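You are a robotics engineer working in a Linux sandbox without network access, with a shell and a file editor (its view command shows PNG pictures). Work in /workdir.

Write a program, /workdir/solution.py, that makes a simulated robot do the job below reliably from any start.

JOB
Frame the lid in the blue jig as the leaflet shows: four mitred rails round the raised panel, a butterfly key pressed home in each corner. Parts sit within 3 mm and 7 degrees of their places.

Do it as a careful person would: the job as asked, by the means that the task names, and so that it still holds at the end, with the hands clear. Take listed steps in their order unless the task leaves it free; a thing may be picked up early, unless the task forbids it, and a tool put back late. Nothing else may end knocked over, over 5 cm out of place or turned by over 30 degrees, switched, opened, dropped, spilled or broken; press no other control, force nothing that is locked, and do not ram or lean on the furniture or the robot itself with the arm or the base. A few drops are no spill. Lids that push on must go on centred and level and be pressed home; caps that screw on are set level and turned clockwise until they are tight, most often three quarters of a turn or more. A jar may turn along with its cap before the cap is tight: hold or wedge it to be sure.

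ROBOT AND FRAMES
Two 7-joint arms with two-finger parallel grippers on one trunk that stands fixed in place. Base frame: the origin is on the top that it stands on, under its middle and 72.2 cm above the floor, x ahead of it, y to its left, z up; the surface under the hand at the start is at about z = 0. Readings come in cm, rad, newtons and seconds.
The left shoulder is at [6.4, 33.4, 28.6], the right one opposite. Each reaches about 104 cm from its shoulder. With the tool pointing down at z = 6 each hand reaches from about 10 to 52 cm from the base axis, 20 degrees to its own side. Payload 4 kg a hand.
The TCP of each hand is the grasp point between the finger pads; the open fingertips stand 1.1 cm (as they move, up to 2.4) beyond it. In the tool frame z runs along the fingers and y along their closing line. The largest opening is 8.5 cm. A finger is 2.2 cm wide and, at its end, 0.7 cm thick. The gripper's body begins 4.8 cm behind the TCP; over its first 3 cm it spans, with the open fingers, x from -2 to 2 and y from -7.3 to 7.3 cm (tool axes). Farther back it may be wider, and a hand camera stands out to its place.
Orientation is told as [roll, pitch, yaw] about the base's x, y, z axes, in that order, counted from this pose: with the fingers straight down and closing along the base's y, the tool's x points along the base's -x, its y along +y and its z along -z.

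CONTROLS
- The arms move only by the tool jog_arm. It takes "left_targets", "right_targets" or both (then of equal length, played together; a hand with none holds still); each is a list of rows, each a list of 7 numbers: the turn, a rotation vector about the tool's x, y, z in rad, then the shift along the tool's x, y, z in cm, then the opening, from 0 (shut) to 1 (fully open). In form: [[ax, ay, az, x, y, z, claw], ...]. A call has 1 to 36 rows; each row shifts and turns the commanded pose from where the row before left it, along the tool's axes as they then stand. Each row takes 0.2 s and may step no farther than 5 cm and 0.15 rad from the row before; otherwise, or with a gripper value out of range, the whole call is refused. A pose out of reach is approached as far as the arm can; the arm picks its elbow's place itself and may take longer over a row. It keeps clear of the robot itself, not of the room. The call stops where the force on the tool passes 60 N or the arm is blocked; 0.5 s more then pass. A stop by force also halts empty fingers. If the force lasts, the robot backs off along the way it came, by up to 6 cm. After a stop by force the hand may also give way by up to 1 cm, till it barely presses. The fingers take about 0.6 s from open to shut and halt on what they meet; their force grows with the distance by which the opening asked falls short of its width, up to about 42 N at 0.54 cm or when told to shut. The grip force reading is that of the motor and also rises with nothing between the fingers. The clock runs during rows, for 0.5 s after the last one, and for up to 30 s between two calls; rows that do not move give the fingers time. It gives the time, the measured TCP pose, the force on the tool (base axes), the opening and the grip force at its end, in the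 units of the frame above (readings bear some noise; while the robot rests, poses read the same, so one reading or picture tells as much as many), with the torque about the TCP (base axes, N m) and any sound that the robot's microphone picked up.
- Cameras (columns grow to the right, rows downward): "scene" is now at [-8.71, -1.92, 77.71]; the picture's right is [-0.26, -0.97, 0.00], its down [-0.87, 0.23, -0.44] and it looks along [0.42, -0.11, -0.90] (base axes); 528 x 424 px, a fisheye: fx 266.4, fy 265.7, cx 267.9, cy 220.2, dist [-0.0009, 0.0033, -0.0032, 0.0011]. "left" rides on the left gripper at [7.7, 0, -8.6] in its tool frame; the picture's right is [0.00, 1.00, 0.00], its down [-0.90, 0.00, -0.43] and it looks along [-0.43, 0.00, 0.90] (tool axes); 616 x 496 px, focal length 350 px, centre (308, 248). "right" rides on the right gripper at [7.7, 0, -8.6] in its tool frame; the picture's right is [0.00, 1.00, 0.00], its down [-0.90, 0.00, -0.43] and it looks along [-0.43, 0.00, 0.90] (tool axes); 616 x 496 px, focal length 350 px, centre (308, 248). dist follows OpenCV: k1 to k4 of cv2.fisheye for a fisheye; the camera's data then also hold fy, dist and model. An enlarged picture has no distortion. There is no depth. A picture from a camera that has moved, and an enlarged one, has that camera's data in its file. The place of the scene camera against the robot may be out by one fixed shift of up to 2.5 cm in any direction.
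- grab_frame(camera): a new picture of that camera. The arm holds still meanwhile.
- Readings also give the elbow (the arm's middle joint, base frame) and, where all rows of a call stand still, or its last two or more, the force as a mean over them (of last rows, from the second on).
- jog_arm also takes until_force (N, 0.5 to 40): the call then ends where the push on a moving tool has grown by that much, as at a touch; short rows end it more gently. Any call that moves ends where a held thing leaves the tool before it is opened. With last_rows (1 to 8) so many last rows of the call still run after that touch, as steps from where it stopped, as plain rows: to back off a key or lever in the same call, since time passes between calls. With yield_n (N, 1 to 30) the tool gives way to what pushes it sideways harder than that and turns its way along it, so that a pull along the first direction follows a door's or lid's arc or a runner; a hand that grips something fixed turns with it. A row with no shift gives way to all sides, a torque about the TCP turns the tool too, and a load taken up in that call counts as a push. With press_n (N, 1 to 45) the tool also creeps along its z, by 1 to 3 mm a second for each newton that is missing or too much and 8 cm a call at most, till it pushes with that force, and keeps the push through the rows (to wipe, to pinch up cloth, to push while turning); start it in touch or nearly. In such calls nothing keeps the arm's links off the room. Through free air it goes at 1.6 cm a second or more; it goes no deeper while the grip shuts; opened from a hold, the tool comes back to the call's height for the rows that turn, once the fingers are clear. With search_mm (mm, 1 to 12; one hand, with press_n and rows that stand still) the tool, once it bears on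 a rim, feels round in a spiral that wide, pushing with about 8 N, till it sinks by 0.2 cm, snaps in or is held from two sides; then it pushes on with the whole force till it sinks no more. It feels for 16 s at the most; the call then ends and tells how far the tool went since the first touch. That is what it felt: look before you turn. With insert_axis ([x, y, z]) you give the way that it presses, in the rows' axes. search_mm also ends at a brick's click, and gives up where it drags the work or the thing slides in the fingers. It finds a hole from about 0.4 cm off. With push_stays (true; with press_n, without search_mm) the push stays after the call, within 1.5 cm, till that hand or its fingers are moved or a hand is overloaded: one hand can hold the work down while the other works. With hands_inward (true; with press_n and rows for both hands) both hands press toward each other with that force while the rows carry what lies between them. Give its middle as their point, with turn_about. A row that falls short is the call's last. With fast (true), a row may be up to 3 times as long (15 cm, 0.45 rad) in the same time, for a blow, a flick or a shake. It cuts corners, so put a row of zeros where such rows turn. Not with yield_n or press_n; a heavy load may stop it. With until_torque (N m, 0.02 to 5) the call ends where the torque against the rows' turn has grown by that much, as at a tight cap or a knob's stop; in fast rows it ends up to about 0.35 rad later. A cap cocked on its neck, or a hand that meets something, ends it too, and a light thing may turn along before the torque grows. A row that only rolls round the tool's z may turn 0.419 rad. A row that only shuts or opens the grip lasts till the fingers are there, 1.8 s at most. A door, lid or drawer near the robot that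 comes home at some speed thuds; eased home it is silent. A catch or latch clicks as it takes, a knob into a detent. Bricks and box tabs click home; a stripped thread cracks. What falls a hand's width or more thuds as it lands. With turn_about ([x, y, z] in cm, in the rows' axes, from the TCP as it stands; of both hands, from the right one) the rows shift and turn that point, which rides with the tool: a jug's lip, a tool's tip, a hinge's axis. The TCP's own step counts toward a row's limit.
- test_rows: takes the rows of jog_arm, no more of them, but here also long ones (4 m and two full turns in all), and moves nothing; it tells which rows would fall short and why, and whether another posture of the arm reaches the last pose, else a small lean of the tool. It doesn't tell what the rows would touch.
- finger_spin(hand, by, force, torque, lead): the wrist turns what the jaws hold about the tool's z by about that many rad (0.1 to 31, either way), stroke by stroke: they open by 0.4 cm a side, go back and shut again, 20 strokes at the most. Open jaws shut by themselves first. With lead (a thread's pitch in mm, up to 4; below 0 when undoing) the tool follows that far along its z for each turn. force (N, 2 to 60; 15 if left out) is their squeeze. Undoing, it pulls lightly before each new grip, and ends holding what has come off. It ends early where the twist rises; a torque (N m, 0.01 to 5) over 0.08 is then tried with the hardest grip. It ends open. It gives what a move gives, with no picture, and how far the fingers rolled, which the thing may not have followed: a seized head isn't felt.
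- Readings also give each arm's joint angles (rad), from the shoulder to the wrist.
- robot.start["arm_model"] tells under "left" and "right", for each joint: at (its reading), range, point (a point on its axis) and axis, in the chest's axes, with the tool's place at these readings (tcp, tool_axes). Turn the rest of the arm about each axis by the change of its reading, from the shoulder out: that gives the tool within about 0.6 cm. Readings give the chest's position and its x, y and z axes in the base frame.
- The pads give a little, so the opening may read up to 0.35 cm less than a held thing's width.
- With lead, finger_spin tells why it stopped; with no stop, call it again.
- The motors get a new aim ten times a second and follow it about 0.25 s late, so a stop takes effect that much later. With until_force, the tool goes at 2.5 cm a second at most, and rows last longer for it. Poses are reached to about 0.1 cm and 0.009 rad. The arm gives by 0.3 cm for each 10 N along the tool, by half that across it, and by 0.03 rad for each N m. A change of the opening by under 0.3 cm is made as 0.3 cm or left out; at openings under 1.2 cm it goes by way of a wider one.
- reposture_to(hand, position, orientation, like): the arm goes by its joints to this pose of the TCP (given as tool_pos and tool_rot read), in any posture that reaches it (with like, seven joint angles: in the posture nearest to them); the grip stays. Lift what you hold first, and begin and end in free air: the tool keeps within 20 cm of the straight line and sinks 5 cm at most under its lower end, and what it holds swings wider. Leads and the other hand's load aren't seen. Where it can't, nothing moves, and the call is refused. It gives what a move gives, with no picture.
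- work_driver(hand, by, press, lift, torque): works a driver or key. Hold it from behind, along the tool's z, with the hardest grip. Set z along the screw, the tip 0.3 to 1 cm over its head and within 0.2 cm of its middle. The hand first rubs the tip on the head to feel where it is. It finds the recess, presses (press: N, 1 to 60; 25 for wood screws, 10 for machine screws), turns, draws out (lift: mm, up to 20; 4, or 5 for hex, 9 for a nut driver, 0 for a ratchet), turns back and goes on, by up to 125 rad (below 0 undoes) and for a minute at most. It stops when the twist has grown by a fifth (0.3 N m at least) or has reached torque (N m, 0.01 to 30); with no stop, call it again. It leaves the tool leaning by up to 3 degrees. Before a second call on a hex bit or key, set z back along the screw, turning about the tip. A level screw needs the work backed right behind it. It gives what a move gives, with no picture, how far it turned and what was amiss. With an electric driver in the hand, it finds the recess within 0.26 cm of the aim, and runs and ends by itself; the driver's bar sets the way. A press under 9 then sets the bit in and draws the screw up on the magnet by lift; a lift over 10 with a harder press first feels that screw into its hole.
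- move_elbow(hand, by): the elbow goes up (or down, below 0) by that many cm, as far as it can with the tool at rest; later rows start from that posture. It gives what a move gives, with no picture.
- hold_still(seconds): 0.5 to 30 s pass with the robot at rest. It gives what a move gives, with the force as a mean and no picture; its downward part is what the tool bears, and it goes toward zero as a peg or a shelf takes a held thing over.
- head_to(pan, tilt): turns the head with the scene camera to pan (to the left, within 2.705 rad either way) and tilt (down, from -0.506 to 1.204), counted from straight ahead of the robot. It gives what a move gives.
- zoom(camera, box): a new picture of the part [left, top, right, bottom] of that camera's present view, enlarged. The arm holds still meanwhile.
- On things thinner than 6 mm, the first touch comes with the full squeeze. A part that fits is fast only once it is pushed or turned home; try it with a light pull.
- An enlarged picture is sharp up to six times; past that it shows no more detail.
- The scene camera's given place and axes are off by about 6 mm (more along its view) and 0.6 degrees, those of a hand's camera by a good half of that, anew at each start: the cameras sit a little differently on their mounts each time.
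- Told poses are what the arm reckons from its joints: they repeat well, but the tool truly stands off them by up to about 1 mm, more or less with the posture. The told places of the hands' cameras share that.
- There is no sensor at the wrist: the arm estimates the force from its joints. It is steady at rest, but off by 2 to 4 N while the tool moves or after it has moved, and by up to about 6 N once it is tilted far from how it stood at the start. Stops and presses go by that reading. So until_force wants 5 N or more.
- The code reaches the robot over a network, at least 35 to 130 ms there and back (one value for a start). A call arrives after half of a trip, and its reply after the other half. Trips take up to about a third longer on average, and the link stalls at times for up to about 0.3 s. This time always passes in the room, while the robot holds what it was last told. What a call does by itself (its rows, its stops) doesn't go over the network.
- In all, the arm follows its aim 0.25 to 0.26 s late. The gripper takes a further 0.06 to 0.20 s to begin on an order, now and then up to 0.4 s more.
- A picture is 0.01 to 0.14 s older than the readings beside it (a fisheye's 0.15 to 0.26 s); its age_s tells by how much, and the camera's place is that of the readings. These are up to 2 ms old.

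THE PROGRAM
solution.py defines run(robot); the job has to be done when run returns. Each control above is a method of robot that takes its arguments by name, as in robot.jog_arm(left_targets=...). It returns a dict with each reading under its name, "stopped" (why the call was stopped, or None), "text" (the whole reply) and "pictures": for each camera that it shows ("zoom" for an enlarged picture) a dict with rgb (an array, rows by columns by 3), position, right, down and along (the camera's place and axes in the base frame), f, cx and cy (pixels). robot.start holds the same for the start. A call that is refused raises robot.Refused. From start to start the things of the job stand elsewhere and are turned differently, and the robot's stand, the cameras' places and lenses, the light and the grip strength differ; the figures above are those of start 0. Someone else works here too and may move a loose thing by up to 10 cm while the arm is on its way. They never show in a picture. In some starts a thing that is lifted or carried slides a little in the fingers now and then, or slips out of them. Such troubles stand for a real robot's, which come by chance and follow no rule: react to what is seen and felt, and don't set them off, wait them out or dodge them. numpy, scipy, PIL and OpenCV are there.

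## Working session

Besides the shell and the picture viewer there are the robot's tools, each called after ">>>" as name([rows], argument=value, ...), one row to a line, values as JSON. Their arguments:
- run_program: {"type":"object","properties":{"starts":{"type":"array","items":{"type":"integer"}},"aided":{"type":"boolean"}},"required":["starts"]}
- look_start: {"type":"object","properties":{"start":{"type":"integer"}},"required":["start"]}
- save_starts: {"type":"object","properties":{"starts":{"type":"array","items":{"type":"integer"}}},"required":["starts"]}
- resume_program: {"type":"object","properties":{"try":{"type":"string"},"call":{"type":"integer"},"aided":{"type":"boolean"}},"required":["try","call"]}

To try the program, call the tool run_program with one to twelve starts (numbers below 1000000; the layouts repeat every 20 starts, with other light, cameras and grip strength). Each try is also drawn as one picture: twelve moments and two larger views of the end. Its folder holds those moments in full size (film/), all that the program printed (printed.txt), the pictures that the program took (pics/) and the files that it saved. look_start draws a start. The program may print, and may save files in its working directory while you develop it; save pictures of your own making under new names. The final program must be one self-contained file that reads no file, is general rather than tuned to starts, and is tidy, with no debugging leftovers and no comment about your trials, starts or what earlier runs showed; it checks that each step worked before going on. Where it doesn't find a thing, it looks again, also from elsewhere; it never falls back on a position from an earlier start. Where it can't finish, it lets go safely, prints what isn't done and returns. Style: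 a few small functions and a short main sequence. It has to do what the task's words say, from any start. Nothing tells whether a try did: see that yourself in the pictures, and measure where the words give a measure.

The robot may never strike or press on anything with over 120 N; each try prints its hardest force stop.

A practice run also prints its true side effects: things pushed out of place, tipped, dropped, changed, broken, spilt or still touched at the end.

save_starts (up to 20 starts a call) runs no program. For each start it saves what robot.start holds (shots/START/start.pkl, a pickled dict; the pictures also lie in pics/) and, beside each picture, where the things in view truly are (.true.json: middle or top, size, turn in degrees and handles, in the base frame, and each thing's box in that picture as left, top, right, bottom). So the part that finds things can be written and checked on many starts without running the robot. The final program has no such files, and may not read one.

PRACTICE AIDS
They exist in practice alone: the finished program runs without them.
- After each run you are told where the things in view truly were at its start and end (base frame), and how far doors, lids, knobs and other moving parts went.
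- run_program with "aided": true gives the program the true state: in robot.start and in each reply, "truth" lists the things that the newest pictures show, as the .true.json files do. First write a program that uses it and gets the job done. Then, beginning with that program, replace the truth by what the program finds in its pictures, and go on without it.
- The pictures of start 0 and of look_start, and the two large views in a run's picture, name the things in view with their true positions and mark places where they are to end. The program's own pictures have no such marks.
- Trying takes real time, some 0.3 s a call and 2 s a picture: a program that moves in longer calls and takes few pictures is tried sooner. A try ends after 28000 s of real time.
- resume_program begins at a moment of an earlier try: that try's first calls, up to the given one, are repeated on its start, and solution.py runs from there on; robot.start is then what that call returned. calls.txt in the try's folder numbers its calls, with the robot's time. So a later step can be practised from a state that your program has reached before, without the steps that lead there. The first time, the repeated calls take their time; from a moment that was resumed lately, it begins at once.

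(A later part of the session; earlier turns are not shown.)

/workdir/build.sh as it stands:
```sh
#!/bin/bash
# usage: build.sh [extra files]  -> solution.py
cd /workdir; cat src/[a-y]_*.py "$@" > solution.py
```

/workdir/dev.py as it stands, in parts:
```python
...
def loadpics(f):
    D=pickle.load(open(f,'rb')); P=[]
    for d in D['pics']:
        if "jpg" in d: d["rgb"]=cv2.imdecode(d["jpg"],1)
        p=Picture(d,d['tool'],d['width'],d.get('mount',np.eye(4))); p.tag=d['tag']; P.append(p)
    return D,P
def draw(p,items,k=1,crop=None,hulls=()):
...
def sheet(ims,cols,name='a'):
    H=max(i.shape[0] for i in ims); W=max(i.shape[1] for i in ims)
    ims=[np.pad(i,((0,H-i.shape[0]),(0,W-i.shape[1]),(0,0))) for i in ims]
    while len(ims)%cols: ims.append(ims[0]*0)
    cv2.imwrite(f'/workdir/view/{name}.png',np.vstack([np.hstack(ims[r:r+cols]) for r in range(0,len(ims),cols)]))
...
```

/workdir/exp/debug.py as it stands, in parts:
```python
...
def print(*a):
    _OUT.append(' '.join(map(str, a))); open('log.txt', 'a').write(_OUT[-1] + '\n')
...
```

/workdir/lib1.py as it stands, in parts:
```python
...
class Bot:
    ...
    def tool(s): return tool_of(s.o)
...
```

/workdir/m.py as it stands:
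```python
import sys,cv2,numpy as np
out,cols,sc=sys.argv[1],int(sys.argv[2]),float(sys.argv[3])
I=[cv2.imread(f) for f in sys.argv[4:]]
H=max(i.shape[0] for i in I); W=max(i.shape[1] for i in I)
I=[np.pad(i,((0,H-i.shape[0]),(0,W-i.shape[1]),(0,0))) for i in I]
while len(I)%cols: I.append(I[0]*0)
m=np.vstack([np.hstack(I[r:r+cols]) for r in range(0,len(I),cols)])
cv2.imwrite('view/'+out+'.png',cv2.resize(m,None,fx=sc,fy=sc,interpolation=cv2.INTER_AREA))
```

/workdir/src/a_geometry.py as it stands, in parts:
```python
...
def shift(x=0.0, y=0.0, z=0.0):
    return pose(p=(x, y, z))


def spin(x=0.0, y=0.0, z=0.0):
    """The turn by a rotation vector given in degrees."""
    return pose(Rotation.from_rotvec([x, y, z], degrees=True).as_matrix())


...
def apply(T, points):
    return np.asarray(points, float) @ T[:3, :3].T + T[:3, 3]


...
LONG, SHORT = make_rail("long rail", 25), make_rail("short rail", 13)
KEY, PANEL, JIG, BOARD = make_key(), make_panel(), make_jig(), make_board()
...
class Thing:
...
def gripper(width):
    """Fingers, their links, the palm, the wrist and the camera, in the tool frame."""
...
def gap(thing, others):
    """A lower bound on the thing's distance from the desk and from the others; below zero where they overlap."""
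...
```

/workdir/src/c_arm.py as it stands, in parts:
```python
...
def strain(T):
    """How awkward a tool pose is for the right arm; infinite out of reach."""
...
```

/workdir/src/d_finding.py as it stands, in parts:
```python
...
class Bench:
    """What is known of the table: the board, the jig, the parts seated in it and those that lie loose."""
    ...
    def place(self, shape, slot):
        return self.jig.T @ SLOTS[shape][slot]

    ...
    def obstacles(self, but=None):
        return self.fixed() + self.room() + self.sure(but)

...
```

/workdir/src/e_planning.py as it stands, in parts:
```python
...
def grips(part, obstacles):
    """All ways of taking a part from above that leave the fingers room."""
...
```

```bash
cd /workdir; grep plan runs/021_start1/log.txt | head -4; cat > t9.py <<'E'
from dev import *
class FakeArm: mount=np.eye(4)
b=Bench(FakeArm()); b.jig=Thing(JIG,shift(33.6,-31.5,3.2)@spin(z=-45)); b.board=Thing(BOARD,shift(35.7,-29.4,1.2)@spin(z=-45))
part=Thing(LONG,shift(14.1,-11.7,2.1)@spin(z=45)); b.loose=[part,Thing(SHORT,shift(4.8,-10.9,2.1)@spin(z=45)),Thing(SHORT,shift(20.9,3.5,2.1)@spin(z=-143)),Thing(PANEL,shift(47.4,-48.1,2.6)@spin(z=45))]
b.seated=[(LONG,0)]
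G=sorted(grips(part,b.obstacles(part)),key=lambda g:g.cost); print(len(G))
for g in G[:70:3]:
    goal=b.place(LONG,1); T=shift(z=.35)@goal@g.tool
    print(round(g.cost,1),g.pitch,apply(g.tool,(0,0,2.2)),g.tool[0,0].round(1),round(strain(goal@g.tool),1),[round(gap(Thing(gripper(4.2),T),[o]),1) for o in b.obstacles(part)])
E
python t9.py
```

```text
 26 plan   (3.60 5.20 2 1 -10) 1
 51 plan   (3.60 5.20 2 1 -10) 0
 76 plan   (3.60 5.20 2 1 0) 1
104 plan   (3.60 5.20 2 1 -10) None
97
1.0 -10 [ 4.017  0.    -0.36 ] 1.0 inf [np.float64(3.9), np.float64(0.7), np.float64(3.0), np.float64(3.9), np.float64(3.9), np.float64(3.9), np.float64(3.9), np.float64(3.9), np.float64(3.9)]
1.2 -10 [ 3.017  0.    -0.36 ] 1.0 inf [np.float64(3.9), np.float64(0.7), np.float64(3.0), np.float64(3.9), np.float64(3.9), np.float64(3.9), np.float64(3.9), np.float64(3.9), np.float64(3.9)]
2.0 -10 [ 6.017  0.    -0.36 ] 1.0 inf [np.float64(3.9), np.float64(0.7), np.float64(3.1), np.float64(3.9), np.float64(3.9), np.float64(3.9), np.float64(3.9), np.float64(3.9), np.float64(3.9)]
4.0 -20 [ 4.034  0.    -0.179] 0.9 inf [np.float64(3.9), np.float64(0.7), np.float64(2.4), np.float64(3.9), np.float64(3.7), np.float64(3.9), np.float64(3.9), np.float64(3.9), np.float64(3.9)]
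4.4 10 [-2.983 -0.    -0.36 ] -1.0 inf [np.float64(3.9), np.float64(0.7), np.float64(3.0), np.float64(3.9), np.float64(3.9), np.float64(3.9), np.float64(3.9), np.float64(3.9), np.float64(3.9)]
5.0 -20 [ 2.034  0.    -0.179] 0.9 inf [np.float64(3.9), np.float64(0.7), np.float64(2.4), np.float64(3.9), np.float64(3.9), np.float64(3.9), np.float64(3.9), np.float64(3.9), np.float64(3.9)]
6.6 20 [-4.966 -0.    -0.179] -0.9 inf [np.float64(3.9), np.float64(0.7), np.float64(2.4), np.float64(3.9), np.float64(3.9), np.float64(3.9), np.float64(3.9), np.float64(3.9), np.float64(3.9)]
7.0 -10 [4.017 0.    0.29 ] 1.0 inf [np.float64(4.5), np.float64(1.3), np.float64(3.5), np.float64(4.5), np.float64(4.5), np.float64(4.5), np.float64(4.5), np.float64(4.5), np.float64(4.5)]
7.2 -10 [3.017 0.    0.29 ] 1.0 inf [np.float64(4.5), np.float64(1.3), np.float64(3.5), np.float64(4.5), np.float64(4.5), np.float64(4.5), np.float64(4.5), np.float64(4.5), np.float64(4.5)]
7.4 20 [-5.966 -0.    -0.179] -0.9 inf [np.float64(3.9), np.float64(0.7), np.float64(2.4), np.float64(3.9), np.float64(3.9), np.float64(3.9), np.float64(3.9), np.float64(3.9), np.float64(3.9)]
8.0 -10 [6.017 0.    0.29 ] 1.0 inf [np.float64(4.5), np.float64(1.3), np.float64(3.6), np.float64(4.5), np.float64(3.9), np.float64(4.5), np.float64(4.5), np.float64(4.5), np.float64(4.5)]
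9.7 0 [2.  0.  0.1] 1.0 inf [np.float64(4.5), np.float64(1.3), np.float64(3.6), np.float64(4.5), np.float64(4.5), np.float64(4.5), np.float64(4.5), np.float64(4.5), np.float64(4.5)]
10.2 -20 [5.034 0.    0.471] 0.9 inf [np.float64(4.5), np.float64(1.3), np.float64(2.9), np.float64(4.5), np.float64(3.7), np.float64(4.5), np.float64(4.5), np.float64(4.5), np.float64(4.5)]
10.5 -32 [5.053 0.    0.018] 0.8 inf [np.float64(3.8), np.float64(0.6), np.float64(1.9), np.float64(3.8), np.float64(3.6), np.float64(3.8), np.float64(3.8), np.float64(3.8), np.float64(3.8)]
10.6 10 [-1.983 -0.     0.29 ] -1.0 inf [np.float64(4.5), np.float64(1.3), np.float64(3.6), np.float64(4.5), np.float64(4.5), np.float64(4.5), np.float64(4.5), np.float64(4.5), np.float64(4.5)]
11.0 -10 [0.017 0.    0.29 ] 1.0 inf [np.float64(4.5), np.float64(1.3), np.float64(3.5), np.float64(4.5), np.float64(4.5), np.float64(4.5), np.float64(4.5), np.float64(4.5), np.float64(4.5)]
12.4 20 [-3.966 -0.     0.471] -0.9 inf [np.float64(4.5), np.float64(1.3), np.float64(2.9), np.float64(4.5), np.float64(4.5), np.float64(4.5), np.float64(4.5), np.float64(4.5), np.float64(4.5)]
12.9 32 [-3.947 -0.     0.018] -0.8 inf [np.float64(3.8), np.float64(0.6), np.float64(1.8), np.float64(3.8), np.float64(3.8), np.float64(3.8), np.float64(3.8), np.float64(3.8), np.float64(3.8)]
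13.3 10 [ 0.017 -0.     0.29 ] -1.0 inf [np.float64(4.5), np.float64(1.3), np.float64(3.5), np.float64(4.5), np.float64(4.5), np.float64(4.5), np.float64(4.5), np.float64(4.5), np.float64(4.5)]
13.8 32 [-5.947 -0.     0.018] -0.8 inf [np.float64(3.8), np.float64(0.6), np.float64(1.8), np.float64(3.8), np.float64(3.8), np.float64(3.8), np.float64(3.8), np.float64(3.8), np.float64(3.8)]
14.2 -32 [0.053 0.    0.018] 0.8 inf [np.float64(3.8), np.float64(0.6), np.float64(1.8), np.float64(3.8), np.float64(3.6), np.float64(3.8), np.float64(3.8), np.float64(3.8), np.float64(3.8)]
16.5 -32 [3.053 0.    0.668] 0.8 inf [np.float64(4.5), np.float64(1.3), np.float64(2.3), np.float64(4.5), np.float64(3.7), np.float64(4.5), np.float64(4.5), np.float64(4.5), np.float64(4.5)]
17.2 -32 [6.053 0.    0.668] 0.8 inf [np.float64(4.5), np.float64(1.1), np.float64(2.6), np.float64(4.5), np.float64(3.6), np.float64(4.5), np.float64(4.5), np.float64(4.5), np.float64(4.5)]
19.1 32 [-4.947 -0.     0.668] -0.8 inf [np.float64(4.5), np.float64(1.3), np.float64(2.3), np.float64(4.5), np.float64(3.9), np.float64(4.5), np.float64(4.5), np.float64(4.5), np.float64(4.5)]
```

```bash
cd /workdir; ./build.sh exp/debug.py; python -c "import solution"
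```

```text
(no output)
```

>>> run_program(starts=[19,3,8,13,7,16], aided=true)

```text
start 19: the program ran to its end; ended at 484 s after 286 calls; force stops 0; side effects: none; picture: runs/022_start19/film.png
truly, at the start (base frame, cm): blue framing jig middle [37.1, -27.9, 2.7], turned -45.0 degrees; long mitred rail middle [25.9, -12.9, 2.1], turned 46.0 degrees; short mitred rail middle [8.3, -7.4, 2.1], turned 45.0 degrees; long mitred rail middle [17.7, -8.2, 2.1], turned 45.0 degrees; short mitred rail middle [26.1, 11.6, 1.6], turned -45.0 degrees; raised pine panel middle [41.2, -52.2, 2.5], turned 40.0 degrees; maple butterfly key middle [62.7, -57.2, 2.4], turned -78.0 degrees; maple butterfly key middle [60.2, -48.2, 2.4], turned -144.0 degrees; maple butterfly key middle [65.3, -52.6, 2.4], turned 15.0 degrees; framed lid leaflet middle [58.7, -6.4, 13.3], turned -45.0 degrees; lid parts board middle [39.2, -25.8, 0.6], turned -45.0 degrees
truly, at the end (base frame, cm): blue framing jig middle [37.1, -27.9, 2.7], turned -45.0 degrees; long mitred rail middle [40.5, -24.6, 4.1], turned 135.0 degrees; short mitred rail middle [44.7, -35.6, 4.1], turned 45.0 degrees; long mitred rail middle [33.8, -31.3, 4.1], turned -45.0 degrees; short mitred rail middle [29.6, -20.4, 4.1], turned -135.0 degrees; raised pine panel middle [37.1, -27.9, 4.6], turned -45.0 degrees; maple butterfly key middle [26.3, -23.7, 5.2], turned -90.0 degrees; maple butterfly key middle [41.4, -38.9, 5.2], turned 180.0 degrees; maple butterfly key middle [48.0, -32.3, 5.2], turned -90.0 degrees; maple butterfly key middle [32.9, -17.1, 5.2], turned -180.0 degrees; lid parts board middle [39.2, -25.8, 0.6], turned -45.0 degrees; framed lid leaflet middle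 [58.7, -6.4, 13.3], turned -45.0 degrees
The lid is framed.
calls 286 pics 67 real s 772 cpu 28 {'reposture_to': 35, 'jog_arm': 606, 'grab_frame': 60, 'move_elbow': 7, 'z reach: 0 surveys: 1

start 3: the program ran to its end; ended at 650 s after 344 calls; force stops 0; side effects: none; picture: runs/022_start3/film.png
truly, at the start (base frame, cm): blue framing jig middle [39.1, -24.8, 2.6], turned 44.0 degrees; long mitred rail middle [29.8, -13.3, 2.1], turned 45.0 degrees; short mitred rail middle [15.4, -7.4, 2.1], turned 45.0 degrees; long mitred rail middle [24.7, -8.2, 2.1], turned 45.0 degrees; short mitred rail middle [23.0, 9.3, 1.8], turned 9.0 degrees; raised pine panel middle [58.0, -44.6, 2.6], turned 45.0 degrees; maple butterfly key middle [61.9, -63.7, 2.4], turned 176.0 degrees; maple butterfly key middle [67.2, -55.9, 2.4], turned -90.0 degrees; maple butterfly key middle [71.8, -45.1, 2.4], turned -112.0 degrees; maple butterfly key middle [64.3, -46.1, 2.4], turned 77.0 degrees; framed lid leaflet middle [65.7, -6.4, 13.3], turned -45.0 degrees; lid parts board middle [46.3, -25.8, 0.6], turned -45.0 degrees
truly, at the end (base frame, cm): blue framing jig middle [39.1, -24.8, 2.6], turned 44.0 degrees; long mitred rail middle [35.8, -21.5, 4.0], turned -136.0 degrees; short mitred rail middle [46.8, -17.4, 4.1], turned 134.0 degrees; long mitred rail middle [42.4, -28.2, 4.0], turned 44.0 degrees; short mitred rail middle [31.4, -32.3, 3.9], turned -46.0 degrees; raised pine panel middle [39.1, -24.9, 4.5], turned 44.0 degrees; maple butterfly key middle [34.7, -35.7, 5.0], turned -1.0 degrees; maple butterfly key middle [43.5, -14.1, 5.2], turned 0.0 degrees; maple butterfly key middle [28.1, -29.0, 5.0], turned -91.0 degrees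; maple butterfly key middle [50.1, -20.8, 5.2], turned 89.0 degrees; lid parts board middle [46.3, -25.8, 0.6], turned -45.0 degrees; framed lid leaflet middle [65.7, -6.4, 13.3], turned -45.0 degrees
Trying again: the panel has moved
The lid is framed.
calls 344 pics 88 real s 959 cpu 38 {'reposture_to': 94, 'jog_arm': 692, 'grab_frame': 80, 'move_elbow': 6, 'z reach: 0 surveys: 4

start 8: the program ran to its end; ended at 1478 s after 658 calls; force stops 0; side effects: none; picture: runs/022_start8/film.png
truly, at the start (base frame, cm): blue framing jig middle [37.1, -27.9, 2.7], turned -45.0 degrees; long mitred rail middle [23.4, -12.4, 2.1], turned -142.0 degrees; short mitred rail middle [8.3, -7.4, 2.1], turned 45.0 degrees; long mitred rail middle [17.7, -8.2, 2.1], turned 45.0 degrees; short mitred rail middle [23.1, 13.6, 2.0], turned 3.0 degrees; raised pine panel middle [50.9, -44.6, 2.6], turned 45.0 degrees; maple butterfly key middle [59.0, -57.4, 2.4], turned 10.0 degrees; maple butterfly key middle [59.9, -63.7, 1.2], turned 47.0 degrees; maple butterfly key middle [69.0, -50.4, 2.4], turned 18.0 degrees; maple butterfly key middle [58.9, -45.2, 2.4], turned 116.0 degrees; framed lid leaflet middle [58.7, -6.4, 13.3], turned -45.0 degrees; lid parts board middle [39.2, -25.8, 0.6], turned -45.0 degrees
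truly, at the end (base frame, cm): blue framing jig middle [37.1, -27.9, 2.7], turned -45.0 degrees; long mitred rail middle [40.5, -24.6, 4.1], turned 135.0 degrees; short mitred rail middle [44.7, -35.6, 4.1], turned 45.0 degrees; long mitred rail middle [33.8, -31.3, 4.1], turned -45.0 degrees; short mitred rail middle [29.5, -20.4, 4.1], turned -135.0 degrees; raised pine panel middle [37.2, -28.0, 4.6], turned -45.0 degrees; maple butterfly key middle [48.0, -32.2, 5.2], turned 90.0 degrees; maple butterfly key middle [32.8, -17.1, 5.2], turned -180.0 degrees; maple butterfly key middle [20.8, -31.0, 1.3], turned -137.0 degrees; maple butterfly key middle [41.4, -38.9, 5.2], turned 0.0 degrees; lid parts board middle [39.2, -25.8, 0.6], turned -45.0 degrees; framed lid leaflet middle [58.7, -6.4, 13.3], turned -45.0 degrees
573 TROUBLE absent key
578 TROUBLE absent key
583 TROUBLE absent key
588 TROUBLE absent key
602 TROUBLE absent key
616 TROUBLE absent key
621 TROUBLE absent key
626 TROUBLE absent key
631 TROUBLE absent key
636 TROUBLE absent key
641 TROUBLE absent key
655 TROUBLE absent key
Not done: key
calls 658 pics 210 real s 2089 cpu 361 {'reposture_to': 316, 'jog_arm': 1155, 'grab_frame': 117, 'move_elbow': reach: 7 surveys: 15

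start 13: the program ran to its end; ended at 525 s after 304 calls; force stops 0; side effects: none; picture: runs/022_start13/film.png
truly, at the start (base frame, cm): blue framing jig middle [38.3, -27.0, 2.7], turned 127.0 degrees; long mitred rail middle [22.8, -13.3, 2.1], turned 45.0 degrees; short mitred rail middle [8.3, -7.4, 2.1], turned 45.0 degrees; long mitred rail middle [17.7, -8.2, 2.1], turned 45.0 degrees; short mitred rail middle [29.2, 8.1, 1.9], turned 169.0 degrees; raised pine panel middle [50.9, -44.6, 2.6], turned 45.0 degrees; maple butterfly key middle [53.9, -60.8, 2.4], turned 32.0 degrees; maple butterfly key middle [64.4, -63.9, 1.2], turned -58.0 degrees; maple butterfly key middle [63.5, -44.3, 2.4], turned 88.0 degrees; maple butterfly key middle [68.0, -50.8, 2.4], turned -133.0 degrees; framed lid leaflet middle [58.7, -6.4, 13.3], turned -45.0 degrees; lid parts board middle [39.2, -25.8, 0.6], turned -45.0 degrees
truly, at the end (base frame, cm): blue framing jig middle [38.3, -27.0, 2.7], turned 127.0 degrees; long mitred rail middle [42.1, -24.2, 4.1], turned 128.0 degrees; short mitred rail middle [44.9, -35.5, 4.1], turned 37.0 degrees; long mitred rail middle [34.6, -29.9, 4.1], turned -52.0 degrees; short mitred rail middle [31.9, -18.5, 4.1], turned -142.0 degrees; raised pine panel middle [38.3, -27.0, 4.6], turned -52.0 degrees; maple butterfly key middle [48.6, -32.7, 5.2], turned 82.0 degrees; maple butterfly key middle [41.2, -38.4, 5.2], turned -7.0 degrees; maple butterfly key middle [28.1, -21.4, 5.2], turned -98.0 degrees; lid parts board middle [39.2, -25.8, 0.6], turned -45.0 degrees; framed lid leaflet middle [58.7, -6.4, 13.3], turned -45.0 degrees
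Trying again: the panel has moved
The lid is framed.
calls 304 pics 74 real s 786 cpu 34 {'reposture_to': 51, 'jog_arm': 590, 'grab_frame': 68, 'move_elbow': 4, 'z reach: 0 surveys: 2

start 7: the program ran to its end; ended at 633 s after 345 calls; force stops 0; side effects: none; picture: runs/022_start7/film.png
truly, at the start (base frame, cm): blue framing jig middle [40.7, -24.4, 2.7], turned -45.0 degrees; long mitred rail middle [26.3, -9.8, 2.1], turned 45.0 degrees; short mitred rail middle [11.9, -3.8, 2.1], turned 45.0 degrees; long mitred rail middle [23.1, -1.6, 2.1], turned 50.0 degrees; short mitred rail middle [17.1, 9.6, 2.0], turned 102.0 degrees; raised pine panel middle [51.3, -42.7, 2.6], turned -144.0 degrees; maple butterfly key middle [68.4, -57.9, 1.2], turned 81.0 degrees; maple butterfly key middle [65.0, -59.5, 1.2], turned -98.0 degrees; maple butterfly key middle [72.9, -46.5, 2.4], turned 149.0 degrees; maple butterfly key middle [72.5, -54.3, 0.7], turned 35.0 degrees; framed lid leaflet middle [62.2, -2.9, 13.3], turned -45.0 degrees; lid parts board middle [42.8, -22.3, 0.6], turned -45.0 degrees
truly, at the end (base frame, cm): blue framing jig middle [40.7, -24.4, 2.7], turned -45.0 degrees; long mitred rail middle [37.3, -27.7, 4.1], turned -45.0 degrees; short mitred rail middle [48.3, -32.0, 4.1], turned 45.0 degrees; long mitred rail middle [44.0, -21.0, 4.1], turned 135.0 degrees; short mitred rail middle [33.1, -16.8, 4.1], turned -135.0 degrees; raised pine panel middle [40.7, -24.4, 4.6], turned 135.0 degrees; maple butterfly key middle [29.7, -20.2, 5.2], turned 90.0 degrees; maple butterfly key middle [44.9, -35.3, 5.2], turned 180.0 degrees; maple butterfly key middle [36.4, -13.5, 5.2], turned -180.0 degrees;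 maple butterfly key middle [51.6, -28.6, 5.2], turned -90.0 degrees; lid parts board middle [42.8, -22.3, 0.6], turned -45.0 degrees; framed lid leaflet middle [62.2, -2.9, 13.3], turned -45.0 degrees
Trying again: the short rail didn't go in
The lid is framed.
calls 345 pics 82 real s 916 cpu 37 {'reposture_to': 54, 'jog_arm': 716, 'grab_frame': 59, 'move_elbow': 7, 'z reach: 0 surveys: 2

start 16: the program ran to its end; ended at 571 s after 309 calls; force stops 0; side effects: none; picture: runs/022_start16/film.png
truly, at the start (base frame, cm): blue framing jig middle [42.1, -24.2, 2.7], turned 8.0 degrees; long mitred rail middle [26.3, -9.8, 2.1], turned 45.0 degrees; short mitred rail middle [11.9, -3.8, 2.1], turned 45.0 degrees; long mitred rail middle [21.2, -4.7, 2.1], turned 45.0 degrees; short mitred rail middle [33.0, 12.1, 1.8], turned 1.0 degrees; raised pine panel middle [54.4, -41.0, 2.6], turned 45.0 degrees; maple butterfly key middle [52.0, -51.1, 2.4], turned -123.0 degrees; maple butterfly key middle [57.8, -62.5, 1.2], turned 110.0 degrees; maple butterfly key middle [71.2, -53.6, 0.7], turned 167.0 degrees; maple butterfly key middle [68.6, -47.1, 2.4], turned -87.0 degrees; framed lid leaflet middle [62.2, -2.9, 13.3], turned -45.0 degrees; lid parts board middle [42.8, -22.3, 0.6], turned -45.0 degrees
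truly, at the end (base frame, cm): blue framing jig middle [42.2, -24.2, 2.7], turned 8.0 degrees; long mitred rail middle [41.5, -19.5, 4.1], turned -172.0 degrees; short mitred rail middle [52.8, -22.6, 4.1], turned 98.0 degrees; long mitred rail middle [42.9, -28.8, 4.1], turned 8.0 degrees; short mitred rail middle [31.6, -25.7, 4.1], turned -82.0 degrees; raised pine panel middle [42.1, -24.2, 4.6], turned 8.0 degrees; maple butterfly key middle [32.3, -30.4, 5.2], turned -37.0 degrees; maple butterfly key middle [52.1, -18.0, 5.2], turned 143.0 degrees; maple butterfly key middle [30.9, -21.0, 5.2], turned -127.0 degrees; maple butterfly key middle [53.4, -27.3, 5.2], turned -126.0 degrees; lid parts board middle [42.8, -22.3, 0.6], turned -45.0 degrees; framed lid leaflet middle [62.2, -2.9, 13.3], turned -45.0 degrees
Trying again: the short rail slipped out
The lid is framed.
calls 309 pics 75 real s 867 cpu 34 {'reposture_to': 56, 'jog_arm': 659, 'grab_frame': 64, 'move_elbow': 2, 'z reach: 0 surveys: 2
```

```bash
cd /workdir; grep -v -E ' (step|held|load|place|pick|grip) ' runs/022_start8/log.txt | cut -c1-210 | sed -n '28,110p'; echo; grep -B14 -A3 "didn't go in" runs/022_start7/log.txt | cut -c1-160; echo; grep -v -E ' (step|held|load|place|pick|grip|plan) ' runs/022_start3/log.txt | cut -c1-200 | tail -42
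```

```text
189 floor  r[ 0.19 -0.02 -0.07] t[-0.072 -0.031  0.163] [ 1.3 -1.6  1.5] 0.33
195 press  -0.10 [-6.  -2.8 35.1]
201 exam   key [ 58.86 -45.22   2.4 ] [-0.  0.  1.] 0.88 TRUE d=[-0.04 -0.02  0.  ] tilt 0
201 plan   (2.40 4.00 2 0 0) 1
216 floor  r[-0.14  0.27 -0.2 ] t[-0.031  0.076 -0.105] [ 1.  -0.9  2.7] 0.36
222 press  -0.11 [-6.6  0.7 33.5]
229 exam   key [ 59.85 -63.75   1.2 ] [0. 0. 1.] 0.84 TRUE d=[-0.05 -0.05 -0.  ] tilt 0
229 plan   (2.40 4.00 2 0 0) 2
244 search r[0.12 0.1  0.18] t[-0.017 -0.118  0.03 ] [ 3.1 -0.1  1.8]
245 floor  r[0.12 0.1  0.18] t[-0.017 -0.108  0.03 ] [3.1 0.  1. ] 0.25
251 press  -0.11 [-4.  -4.4 35.2]
257 exam   key [ 69.   -50.37   2.4 ] [ 0. -0.  1.] 0.87 TRUE d=[-0.    0.03  0.  ] tilt 0
257 plan   (2.40 4.00 2 0 -10) 3
Trying again: the key slipped out
278 jig    [ 37.11 -27.95   3.2 ] -44.95 0.69 r[ 0.41 -0.14  0.31] t[-0.129  0.212  0.364]
278 loose  (k [ 39. -27.   7.] 0.36) (k [ 41. -33.   7.] 0.38) (k [ 43. -32.   7.] 0.36) (k [ 21. -31.   2.] 0.38)
283 exam   key [ 20.79 -30.98   0.74] [-0.03  1.   -0.01] 0.42 TRUE d=[-0.01  0.02 -0.56] tilt 90
283 TROUBLE absent key
288 exam   key [ 43.2  -32.73   7.07] [ 0.02 -0.17  0.98] 0.45 TRUE d=[-4.8  -0.53  1.87] tilt 0
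288 TROUBLE absent key
293 exam   key [ 39.13 -28.72   5.37] [-0.1   0.99  0.01] 0.42 TRUE d=[-8.87  3.48  0.17] tilt 0
293 TROUBLE absent key
298 exam   key [ 42.88 -32.29   6.69] [-0.  1. -0.] 0.35 TRUE d=[-5.12 -0.09  1.49] tilt 0
298 TROUBLE absent key
307 jig    [ 37.11 -27.98   3.2 ] -45.00 0.80 r[ 0.41 -0.14  0.31] t[-0.129  0.212  0.364]
307 loose  (k [ 33. -22.   7.] 0.35) (k [ 41. -33.   7.] 0.36)
312 exam   key [ 32.96 -22.21   5.66] [-0.08  0.98 -0.2 ] 0.53 TRUE d=[ 0.16 -5.11  0.46] tilt 0
312 TROUBLE absent key
317 exam   key [ 42.76 -32.19   6.69] [-0.  1.  0.] 0.36 TRUE d=[-5.24  0.01  1.49] tilt 0
317 TROUBLE absent key
326 jig    [ 37.09 -27.98   3.2 ] -44.99 0.83 r[ 0.41 -0.14  0.31] t[-0.129  0.212  0.364]
326 loose  (k [ 31. -24.   7.] 0.36) (k [ 34. -21.   6.] 0.38) (k [ 41. -33.   7.] 0.43) (k [ 44. -31.   6.] 0.35) (k [ 21. -31.   2.] 0.43) (k [ 26. -37.   1.] 0.40)
331 exam   key [ 25.61 -36.26   2.24] [-0.19  0.97  0.11] 0.29 TRUE d=[ 4.81 -5.26  0.94] tilt 90
331 TROUBLE absent key
336 exam   key [ 32.92 -22.22   5.83] [-0.03  1.    0.04] 0.49 TRUE d=[ 0.12 -5.12  0.63] tilt 0
336 TROUBLE absent key
341 exam   key [ 20.77 -31.03   0.72] [-0.02  1.    0.  ] 0.43 TRUE d=[-0.03 -0.03 -0.58] tilt 90
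341 TROUBLE absent key
346 exam   key [ 32.78 -22.22   6.7 ] [0. 1. 0.] 0.36 TRUE d=[-0.02 -5.12  1.5 ] tilt 0
346 TROUBLE absent key
351 exam   key [ 42.98 -32.31   6.91] [-0.14  0.97  0.21] 0.52 TRUE d=[-5.02 -0.11  1.71] tilt 0
351 plan   (2.40 4.00 1 0 -32) None
Trying again: the key wasn't gripped
369 jig    [ 37.11 -28.     3.2 ] -44.98 0.80 r[ 0.41 -0.14  0.31] t[-0.129  0.212  0.364]
369 loose  (k [ 41. -33.   7.] 0.40)
374 exam   key [ 42.99 -32.05   6.69] [-0.  1. -0.] 0.36 TRUE d=[-5.01  0.15  1.49] tilt 0
374 TROUBLE absent key
383 jig    [ 37.11 -27.98   3.2 ] -45.00 0.77 r[ 0.41 -0.14  0.31] t[-0.129  0.212  0.364]
383 loose  (k [ 21. -31.   2.] 0.41) (k [ 32. -24.   7.] 0.35) (k [ 33. -22.   7.] 0.40) (k [ 41. -33.   7.] 0.40) (k [ 44. -31.   6.] 0.34) (k [  1. -13.   1.] 0.35)
385 !! reach: row 20 (row 20: the arm would meet the robot's body; short by 2.4 cm and 0.017 rad) [1.019, 0.204, -0.892, 1.909, 0.438, 1.122, 0.812]
387 !! reach: row 1 (row 1: the arm would meet the robot's body; short by 0.5 cm and 0.0 rad) [1.028, 0.222, -0.888, 1.895, 0.449, 1.129, 0.803]
389 !! reach: row 2 (row 2: the arm would meet the robot's body; short by 2.3 cm and 0.087 rad) [1.508, 0.143, -0.305, 1.909, 0.312, 1.077, 0.951]
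392 !! reach: row 15 (row 15: the arm would meet the robot's body; short by 0.7 cm and 0.087 rad) [1.374, 0.138, -0.138, 1.918, -0.148, 1.182, -0.311]
393 !! reach: row 2 (row 2: the arm would meet the robot's body; short by 0.4 cm and 0.105 rad) [1.374, 0.138, -0.138, 1.918, -0.148, 1.182, -0.302]
394 !! reach: row 2 (row 2: the arm would meet the robot's body; short by 0.5 cm and 0.105 rad) [1.374, 0.14, -0.138, 1.918, -0.148, 1.182, -0.302]
395 !! reach: row 2 (row 2: the arm would meet the robot's body; short by 0.4 cm and 0.105 rad) [1.374, 0.138, -0.138, 1.918, -0.148, 1.182, -0.302]
395 exam   key [  0.21 -10.6    3.  ] [-0.99  0.1  -0.05] 0.19 TRUE d=[-20.59  20.4    1.7 ] tilt 90
395 TROUBLE absent key
400 exam   key [ 32.82 -22.3    6.7 ] [-0.  1.  0.] 0.38 TRUE d=[ 0.02 -5.2   1.5 ] tilt 0
400 TROUBLE absent key
406 exam   key [ 20.74 -31.09   0.61] [-0.02  1.    0.02] 0.43 TRUE d=[-0.06 -0.09 -0.69] tilt 90
406 TROUBLE absent key
411 exam   key [ 32.95 -22.27   5.78] [-0.09  0.99  0.07] 0.49 TRUE d=[ 0.15 -5.17  0.58] tilt 0
411 TROUBLE absent key
416 exam   key [ 42.95 -32.32   6.87] [-0.14  0.97  0.21] 0.52 TRUE d=[-5.05 -0.12  1.67] tilt 0
416 plan   (2.40 4.00 1 0 -32) None
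Trying again: the key wasn't gripped
434 jig    [ 37.09 -27.97   3.2 ] -44.96 0.77 r[ 0.41 -0.14  0.31] t[-0.129  0.212  0.364]
434 loose  (k [ 21. -31.   1.] 0.37) (k [ 34. -21.   6.] 0.33) (k [ 43. -32.   7.] 0.36) (k [ 42. -33.   7.] 0.41) (k [ 21. -31.   2.] 0.40)
439 exam   key [ 20.77 -30.99   0.74] [-0.04  1.    0.01] 0.43 TRUE d=[-0.03  0.01 -0.56] tilt 90
439 TROUBLE absent key
444 exam   key [ 43.56 -32.06   6.69] [-0.  1. -0.] 0.33 TRUE d=[-4.44  0.14  1.49] tilt 0
444 TROUBLE absent key
449 exam   key [ 32.76 -22.26   6.7 ] [0. 1. 0.] 0.36 TRUE d=[-0.04 -5.16  1.5 ] tilt 0
449 TROUBLE absent key
454 exam   key [ 20.77 -30.99   0.69] [-0.02  1.    0.01] 0.43 TRUE d=[-0.03  0.01 -0.61] tilt 90
454 TROUBLE absent key
459 exam   key [ 43.31 -31.07   6.2 ] [-1.   -0.    0.01] 0.48 TRUE d=[-4.69  1.13  1.  ] tilt 0
459 TROUBLE absent key
468 jig    [ 37.11 -27.99   3.2 ] -45.00 0.80 r[ 0.41 -0.14  0.31] t[-0.129  0.212  0.364]
468 loose  (k [ 41. -33.   7.] 0.37)
473 exam   key [ 43.   -32.05   6.69] [-0.  1.  0.] 0.36 TRUE d=[-5.    0.15  1.49] tilt 0
473 TROUBLE absent key

 71 sits   long rail 0 0.91 0.08 0.04
 77 exam   short rail [11.95 -3.92  2.1 ] [0. 0. 1.] 0.78 TRUE d=[ 0.05 -0.12 -0.  ] tilt 0
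 77 plan   (3.60 5.20 2 1 -10) 1
 80 pick   0.90 (0.15 0.21)
 83 grip   3.61 3.60 31.00 [ 1.12  0.61 -0.19  2.15  0.04  0.55 -0.53]
 86 load   0.90 r[0.01 0.29 0.08] t[-0.072 -0.039 -0.049]
 86 place  0.81 r[ 0.   -0.   -0.86] t[ 0.032 -0.202  0.   ]
 88 load   0.91 r[0.01 0.01 0.1 ] t[0.021 0.033 0.006]
 89 step   True r[-0.27  0.21  0.17] t[-0.198  0.278  2.301] [-1.6 -2.6  1.2]
 90 step   True r[-0.27  0.21  0.17] t[-0.092  0.258  1.401] [-2.  -1.4  0.5]
 91 step   True r[ 0.12  0.21 -0.04] t[-0.097  0.159  1.411] [ 0.3 -5.8 -0.6]
 92 step   True r[0.01 0.21 0.05] t[-0.032  0.066  0.591] [-3.8 -4.9  4.4]
 93 step   True r[-0.16  0.27  0.31] t[0.009 0.054 0.479] [-4.3 -2.8  6.5]
 94 floor  r[0.01 0.27 0.28] t[-0.005  0.059  0.459] [-3.4 -3.5  3.2] 0.43
Trying again: the short rail didn't go in
108 jig    [ 40.73 -24.57   3.2 ] -45.12 0.81 r[-0.23  0.26  0.68] t[-0.018  0.    -0.012]
108 loose  (s [ 56. -52.   2.] 0.90) (s [17.  9.  2.] 0.86) (p [ 51. -43.   3.] 0.72) (k [ 73. -55.   1.] 0.70) (k [ 65. -60.   1.] 0.68) (k [ 73. -47.   2.] 0.
113 exam   short rail [ 55.67 -51.95   2.1 ] [-0.  0.  1.] 0.76 TRUE d=[-0.03 -0.15  0.  ] tilt 0

278 floor  r[ 0.3  -0.08 -0.09] t[ 0.018 -0.269 -0.22 ] [1.1 1.2 1.6] -0.09
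284 press  -0.25 [-2.3  2.  35. ]
292 sits   long rail 0 0.68 0.05 0.05
292 sits   long rail 1 0.62 0.01 0.14
292 sits   short rail 0 0.60 0.01 0.23
292 sits   short rail 1 0.59 0.17 0.19
292 sits   panel 0 0.65 0.11 0.02
292 sits   key 0 0.51 0.10 0.21
292 sits   key 2 0.46 0.12 0.99
292 sits   key 3 0.58 0.05 0.51
292 sits   key 1 0.61 0.14 0.68
292 end   
301 jig    [ 39.03 -24.8    3.19] -135.91 0.68 r[-0.09 -0.08 -0.27] t[0.373 0.034 0.44 ]
301 loose  (k [ 50. -21.   5.] 0.90)
306 sits   key 2 0.76 0.17 0.76
310 press  -0.10 [-8.  -1.7 34.9]
318 sits   long rail 0 0.69 0.09 0.08
318 sits   long rail 1 0.63 0.04 0.12
318 sits   short rail 0 0.57 0.10 0.17
318 sits   short rail 1 0.62 0.16 0.24
318 sits   panel 0 0.68 0.13 0.06
318 sits   key 0 0.49 0.10 0.70
318 sits   key 3 0.61 0.05 0.43
318 sits   key 1 0.57 0.15 1.58
318 sits   key 2 0.54 0.09 0.73
318 end   
327 jig    [ 39.04 -24.81   3.19] -135.87 0.62 r[-0.09 -0.08 -0.27] t[0.373 0.034 0.44 ]
327 loose  (k [ 35. -36.   5.] 0.90)
332 sits   key 0 0.81 0.11 0.08
336 press  -0.21 [-6.   0.7 34.3]
344 sits   long rail 0 0.59 0.03 0.10
344 sits   long rail 1 0.66 0.01 0.12
344 sits   short rail 0 0.61 0.13 0.10
344 sits   short rail 1 0.55 0.15 0.07
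344 sits   panel 0 0.66 0.12 0.06
344 sits   key 3 0.60 0.06 0.60
344 sits   key 1 0.56 0.16 0.97
344 sits   key 2 0.66 0.08 0.77
344 sits   key 0 0.52 0.09 1.76
344 end   
The lid is framed.
calls 344 pics 88 real s 959 cpu 38 {'reposture_to': 94, 'jog_arm': 692, 'grab_frame': 80, 'move_elbow': 6, 'zoom': 43}
```

```bash
cd /workdir; cat > t9.py <<'E'
from dev import *
D,P=loadpics('runs/022_start8/data.pkl')
ims=[]
for c in (283,341,288,351):
    e=[e for e in D['log'] if e['call']==c and e['tag']=='exam'][0]; T=e['things'][0][1]
    for p in P[e['id']-1:e['id']+1]:
        ims.append(draw(p,[(KEY,T)],1.5,crop=(T[:3,3],105)))
print([t for t in D['pics'][e['id']]['truth'] if 'key' in t['name']][:1])
e=[e for e in D['log'] if e['call']==283][0]; print([t for t in D['pics'][e['id']]['truth'] if 'key' in t['name']])
sheet(ims,4)
E
python t9.py
```

```text
[{'name': 'maple butterfly key', 'centre': [48.0, -32.2, 5.2], 'size': [2.4, 1.4, 2.4], 'yaw': 90.0, 'tilt': 0, 'foot_top_z': [4.0, 6.4]}]
[{'name': 'maple butterfly key', 'centre': [48.0, -32.2, 5.2], 'size': [2.4, 1.4, 2.4], 'yaw': 90.0, 'tilt': 0, 'foot_top_z': [4.0, 6.4]}, {'name': 'maple butterfly key', 'centre': [32.8, -17.1, 5.2], 'size': [2.4, 1.4, 2.4], 'yaw': -180.0, 'tilt': 0, 'foot_top_z': [4.0, 6.4]}, {'name': 'maple butterfly key', 'centre': [20.8, -31.0, 1.3], 'size': [2.4, 1.4, 2.4], 'yaw': -137.0, 'tilt': 90, 'foot_top_z': [0.0, 2.6]}, {'name': 'maple butterfly key', 'centre': [41.4, -38.9, 5.2], 'size': [2.4, 1.4, 2.4], 'yaw': 0.0, 'tilt': 0, 'foot_top_z': [4.0, 6.4]}]
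```

View /workdir/view/a.png

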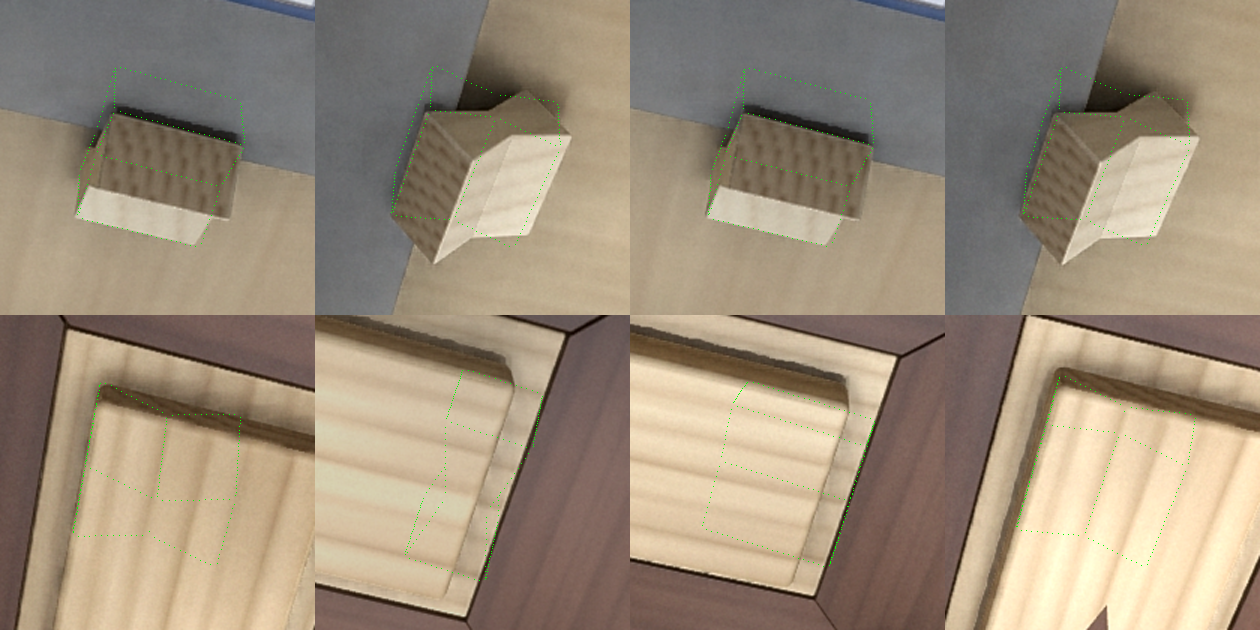

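```bash
cd /workdir; grep -h " place " runs/02[12]_start*/log.txt | awk '{print $1,$3,$4,$5,$6,$7,$8,$9,$10,$11,$12}' | awk 'NR%1==0' | grep -E '\-?0\.[3-9][0-9]?\] t|[1-9]\.[0-9]*\] t' | head; grep -E "jig|sits|floor" runs/022_start7/log.txt | head -14 | cut -c1-140; python m.py a 2 0.7 runs/022_start7/n086_*place.jpg runs/022_start7/n088_*load.jpg
```

```text
105 0.88 r[ 0. -0. -0.35] t[ 0.011 0.004 -0. ]
130 0.83 r[-0. -0. -0.41] t[ 0.029 -0.027 0. ] 
87 0.77 r[-0. -0. 0.51] t[-0.028 0.051 -0. ]  
86 0.81 r[ 0. -0. -0.86] t[ 0.032 -0.202 0. ]
121 0.81 r[ 0. -0. -0.58] t[ 0.038 -0.212 0. ]
 21 jig    [ 40.71 -24.57   3.2 ] -45.05 0.72 r[-0.23  0.26  0.68] t[-0.018  0.    -0.012]
 41 floor  r[-0.21  0.19  0.12] t[0.017 0.022 0.102] [-1.2  2.8  0.5] 0.25
 46 sits   long rail 1 0.87 0.10 0.07
 66 floor  r[-0.28 -0.07  0.11] t[0.07  0.022 0.089] [ 1.4 -2.6 -0.5] 0.10
 71 sits   long rail 0 0.91 0.08 0.04
 94 floor  r[0.01 0.27 0.28] t[-0.005  0.059  0.459] [-3.4 -3.5  3.2] 0.43
108 jig    [ 40.73 -24.57   3.2 ] -45.12 0.81 r[-0.23  0.26  0.68] t[-0.018  0.    -0.012]
129 floor  r[-0.03  0.08  0.18] t[-0.035  0.008  0.051] [-3.8 -1.6  2.7] 0.23
134 sits   short rail 1 0.91 0.08 0.12
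157 floor  r[-0.21  0.12  0.06] t[-0.017  0.003  0.04 ] [-2.1 -4.9  0.6] 0.36
162 sits   short rail 0 0.83 0.13 0.11
182 floor  r[-0.12  0.08 -0.25] t[ 0.065 -0.009  1.565] [-2.3 -2.1  0.4] -0.02
229 floor  r[ 0.55 -0.4   0.33] t[-0.144 -0.032  0.095] [-0.5 -1.6  3. ] 0.55
256 floor  r[-0.11 -0.21  0.01] t[ 0.116  0.209 -0.141] [-2.2 -2.4  1.6] 0.37
```

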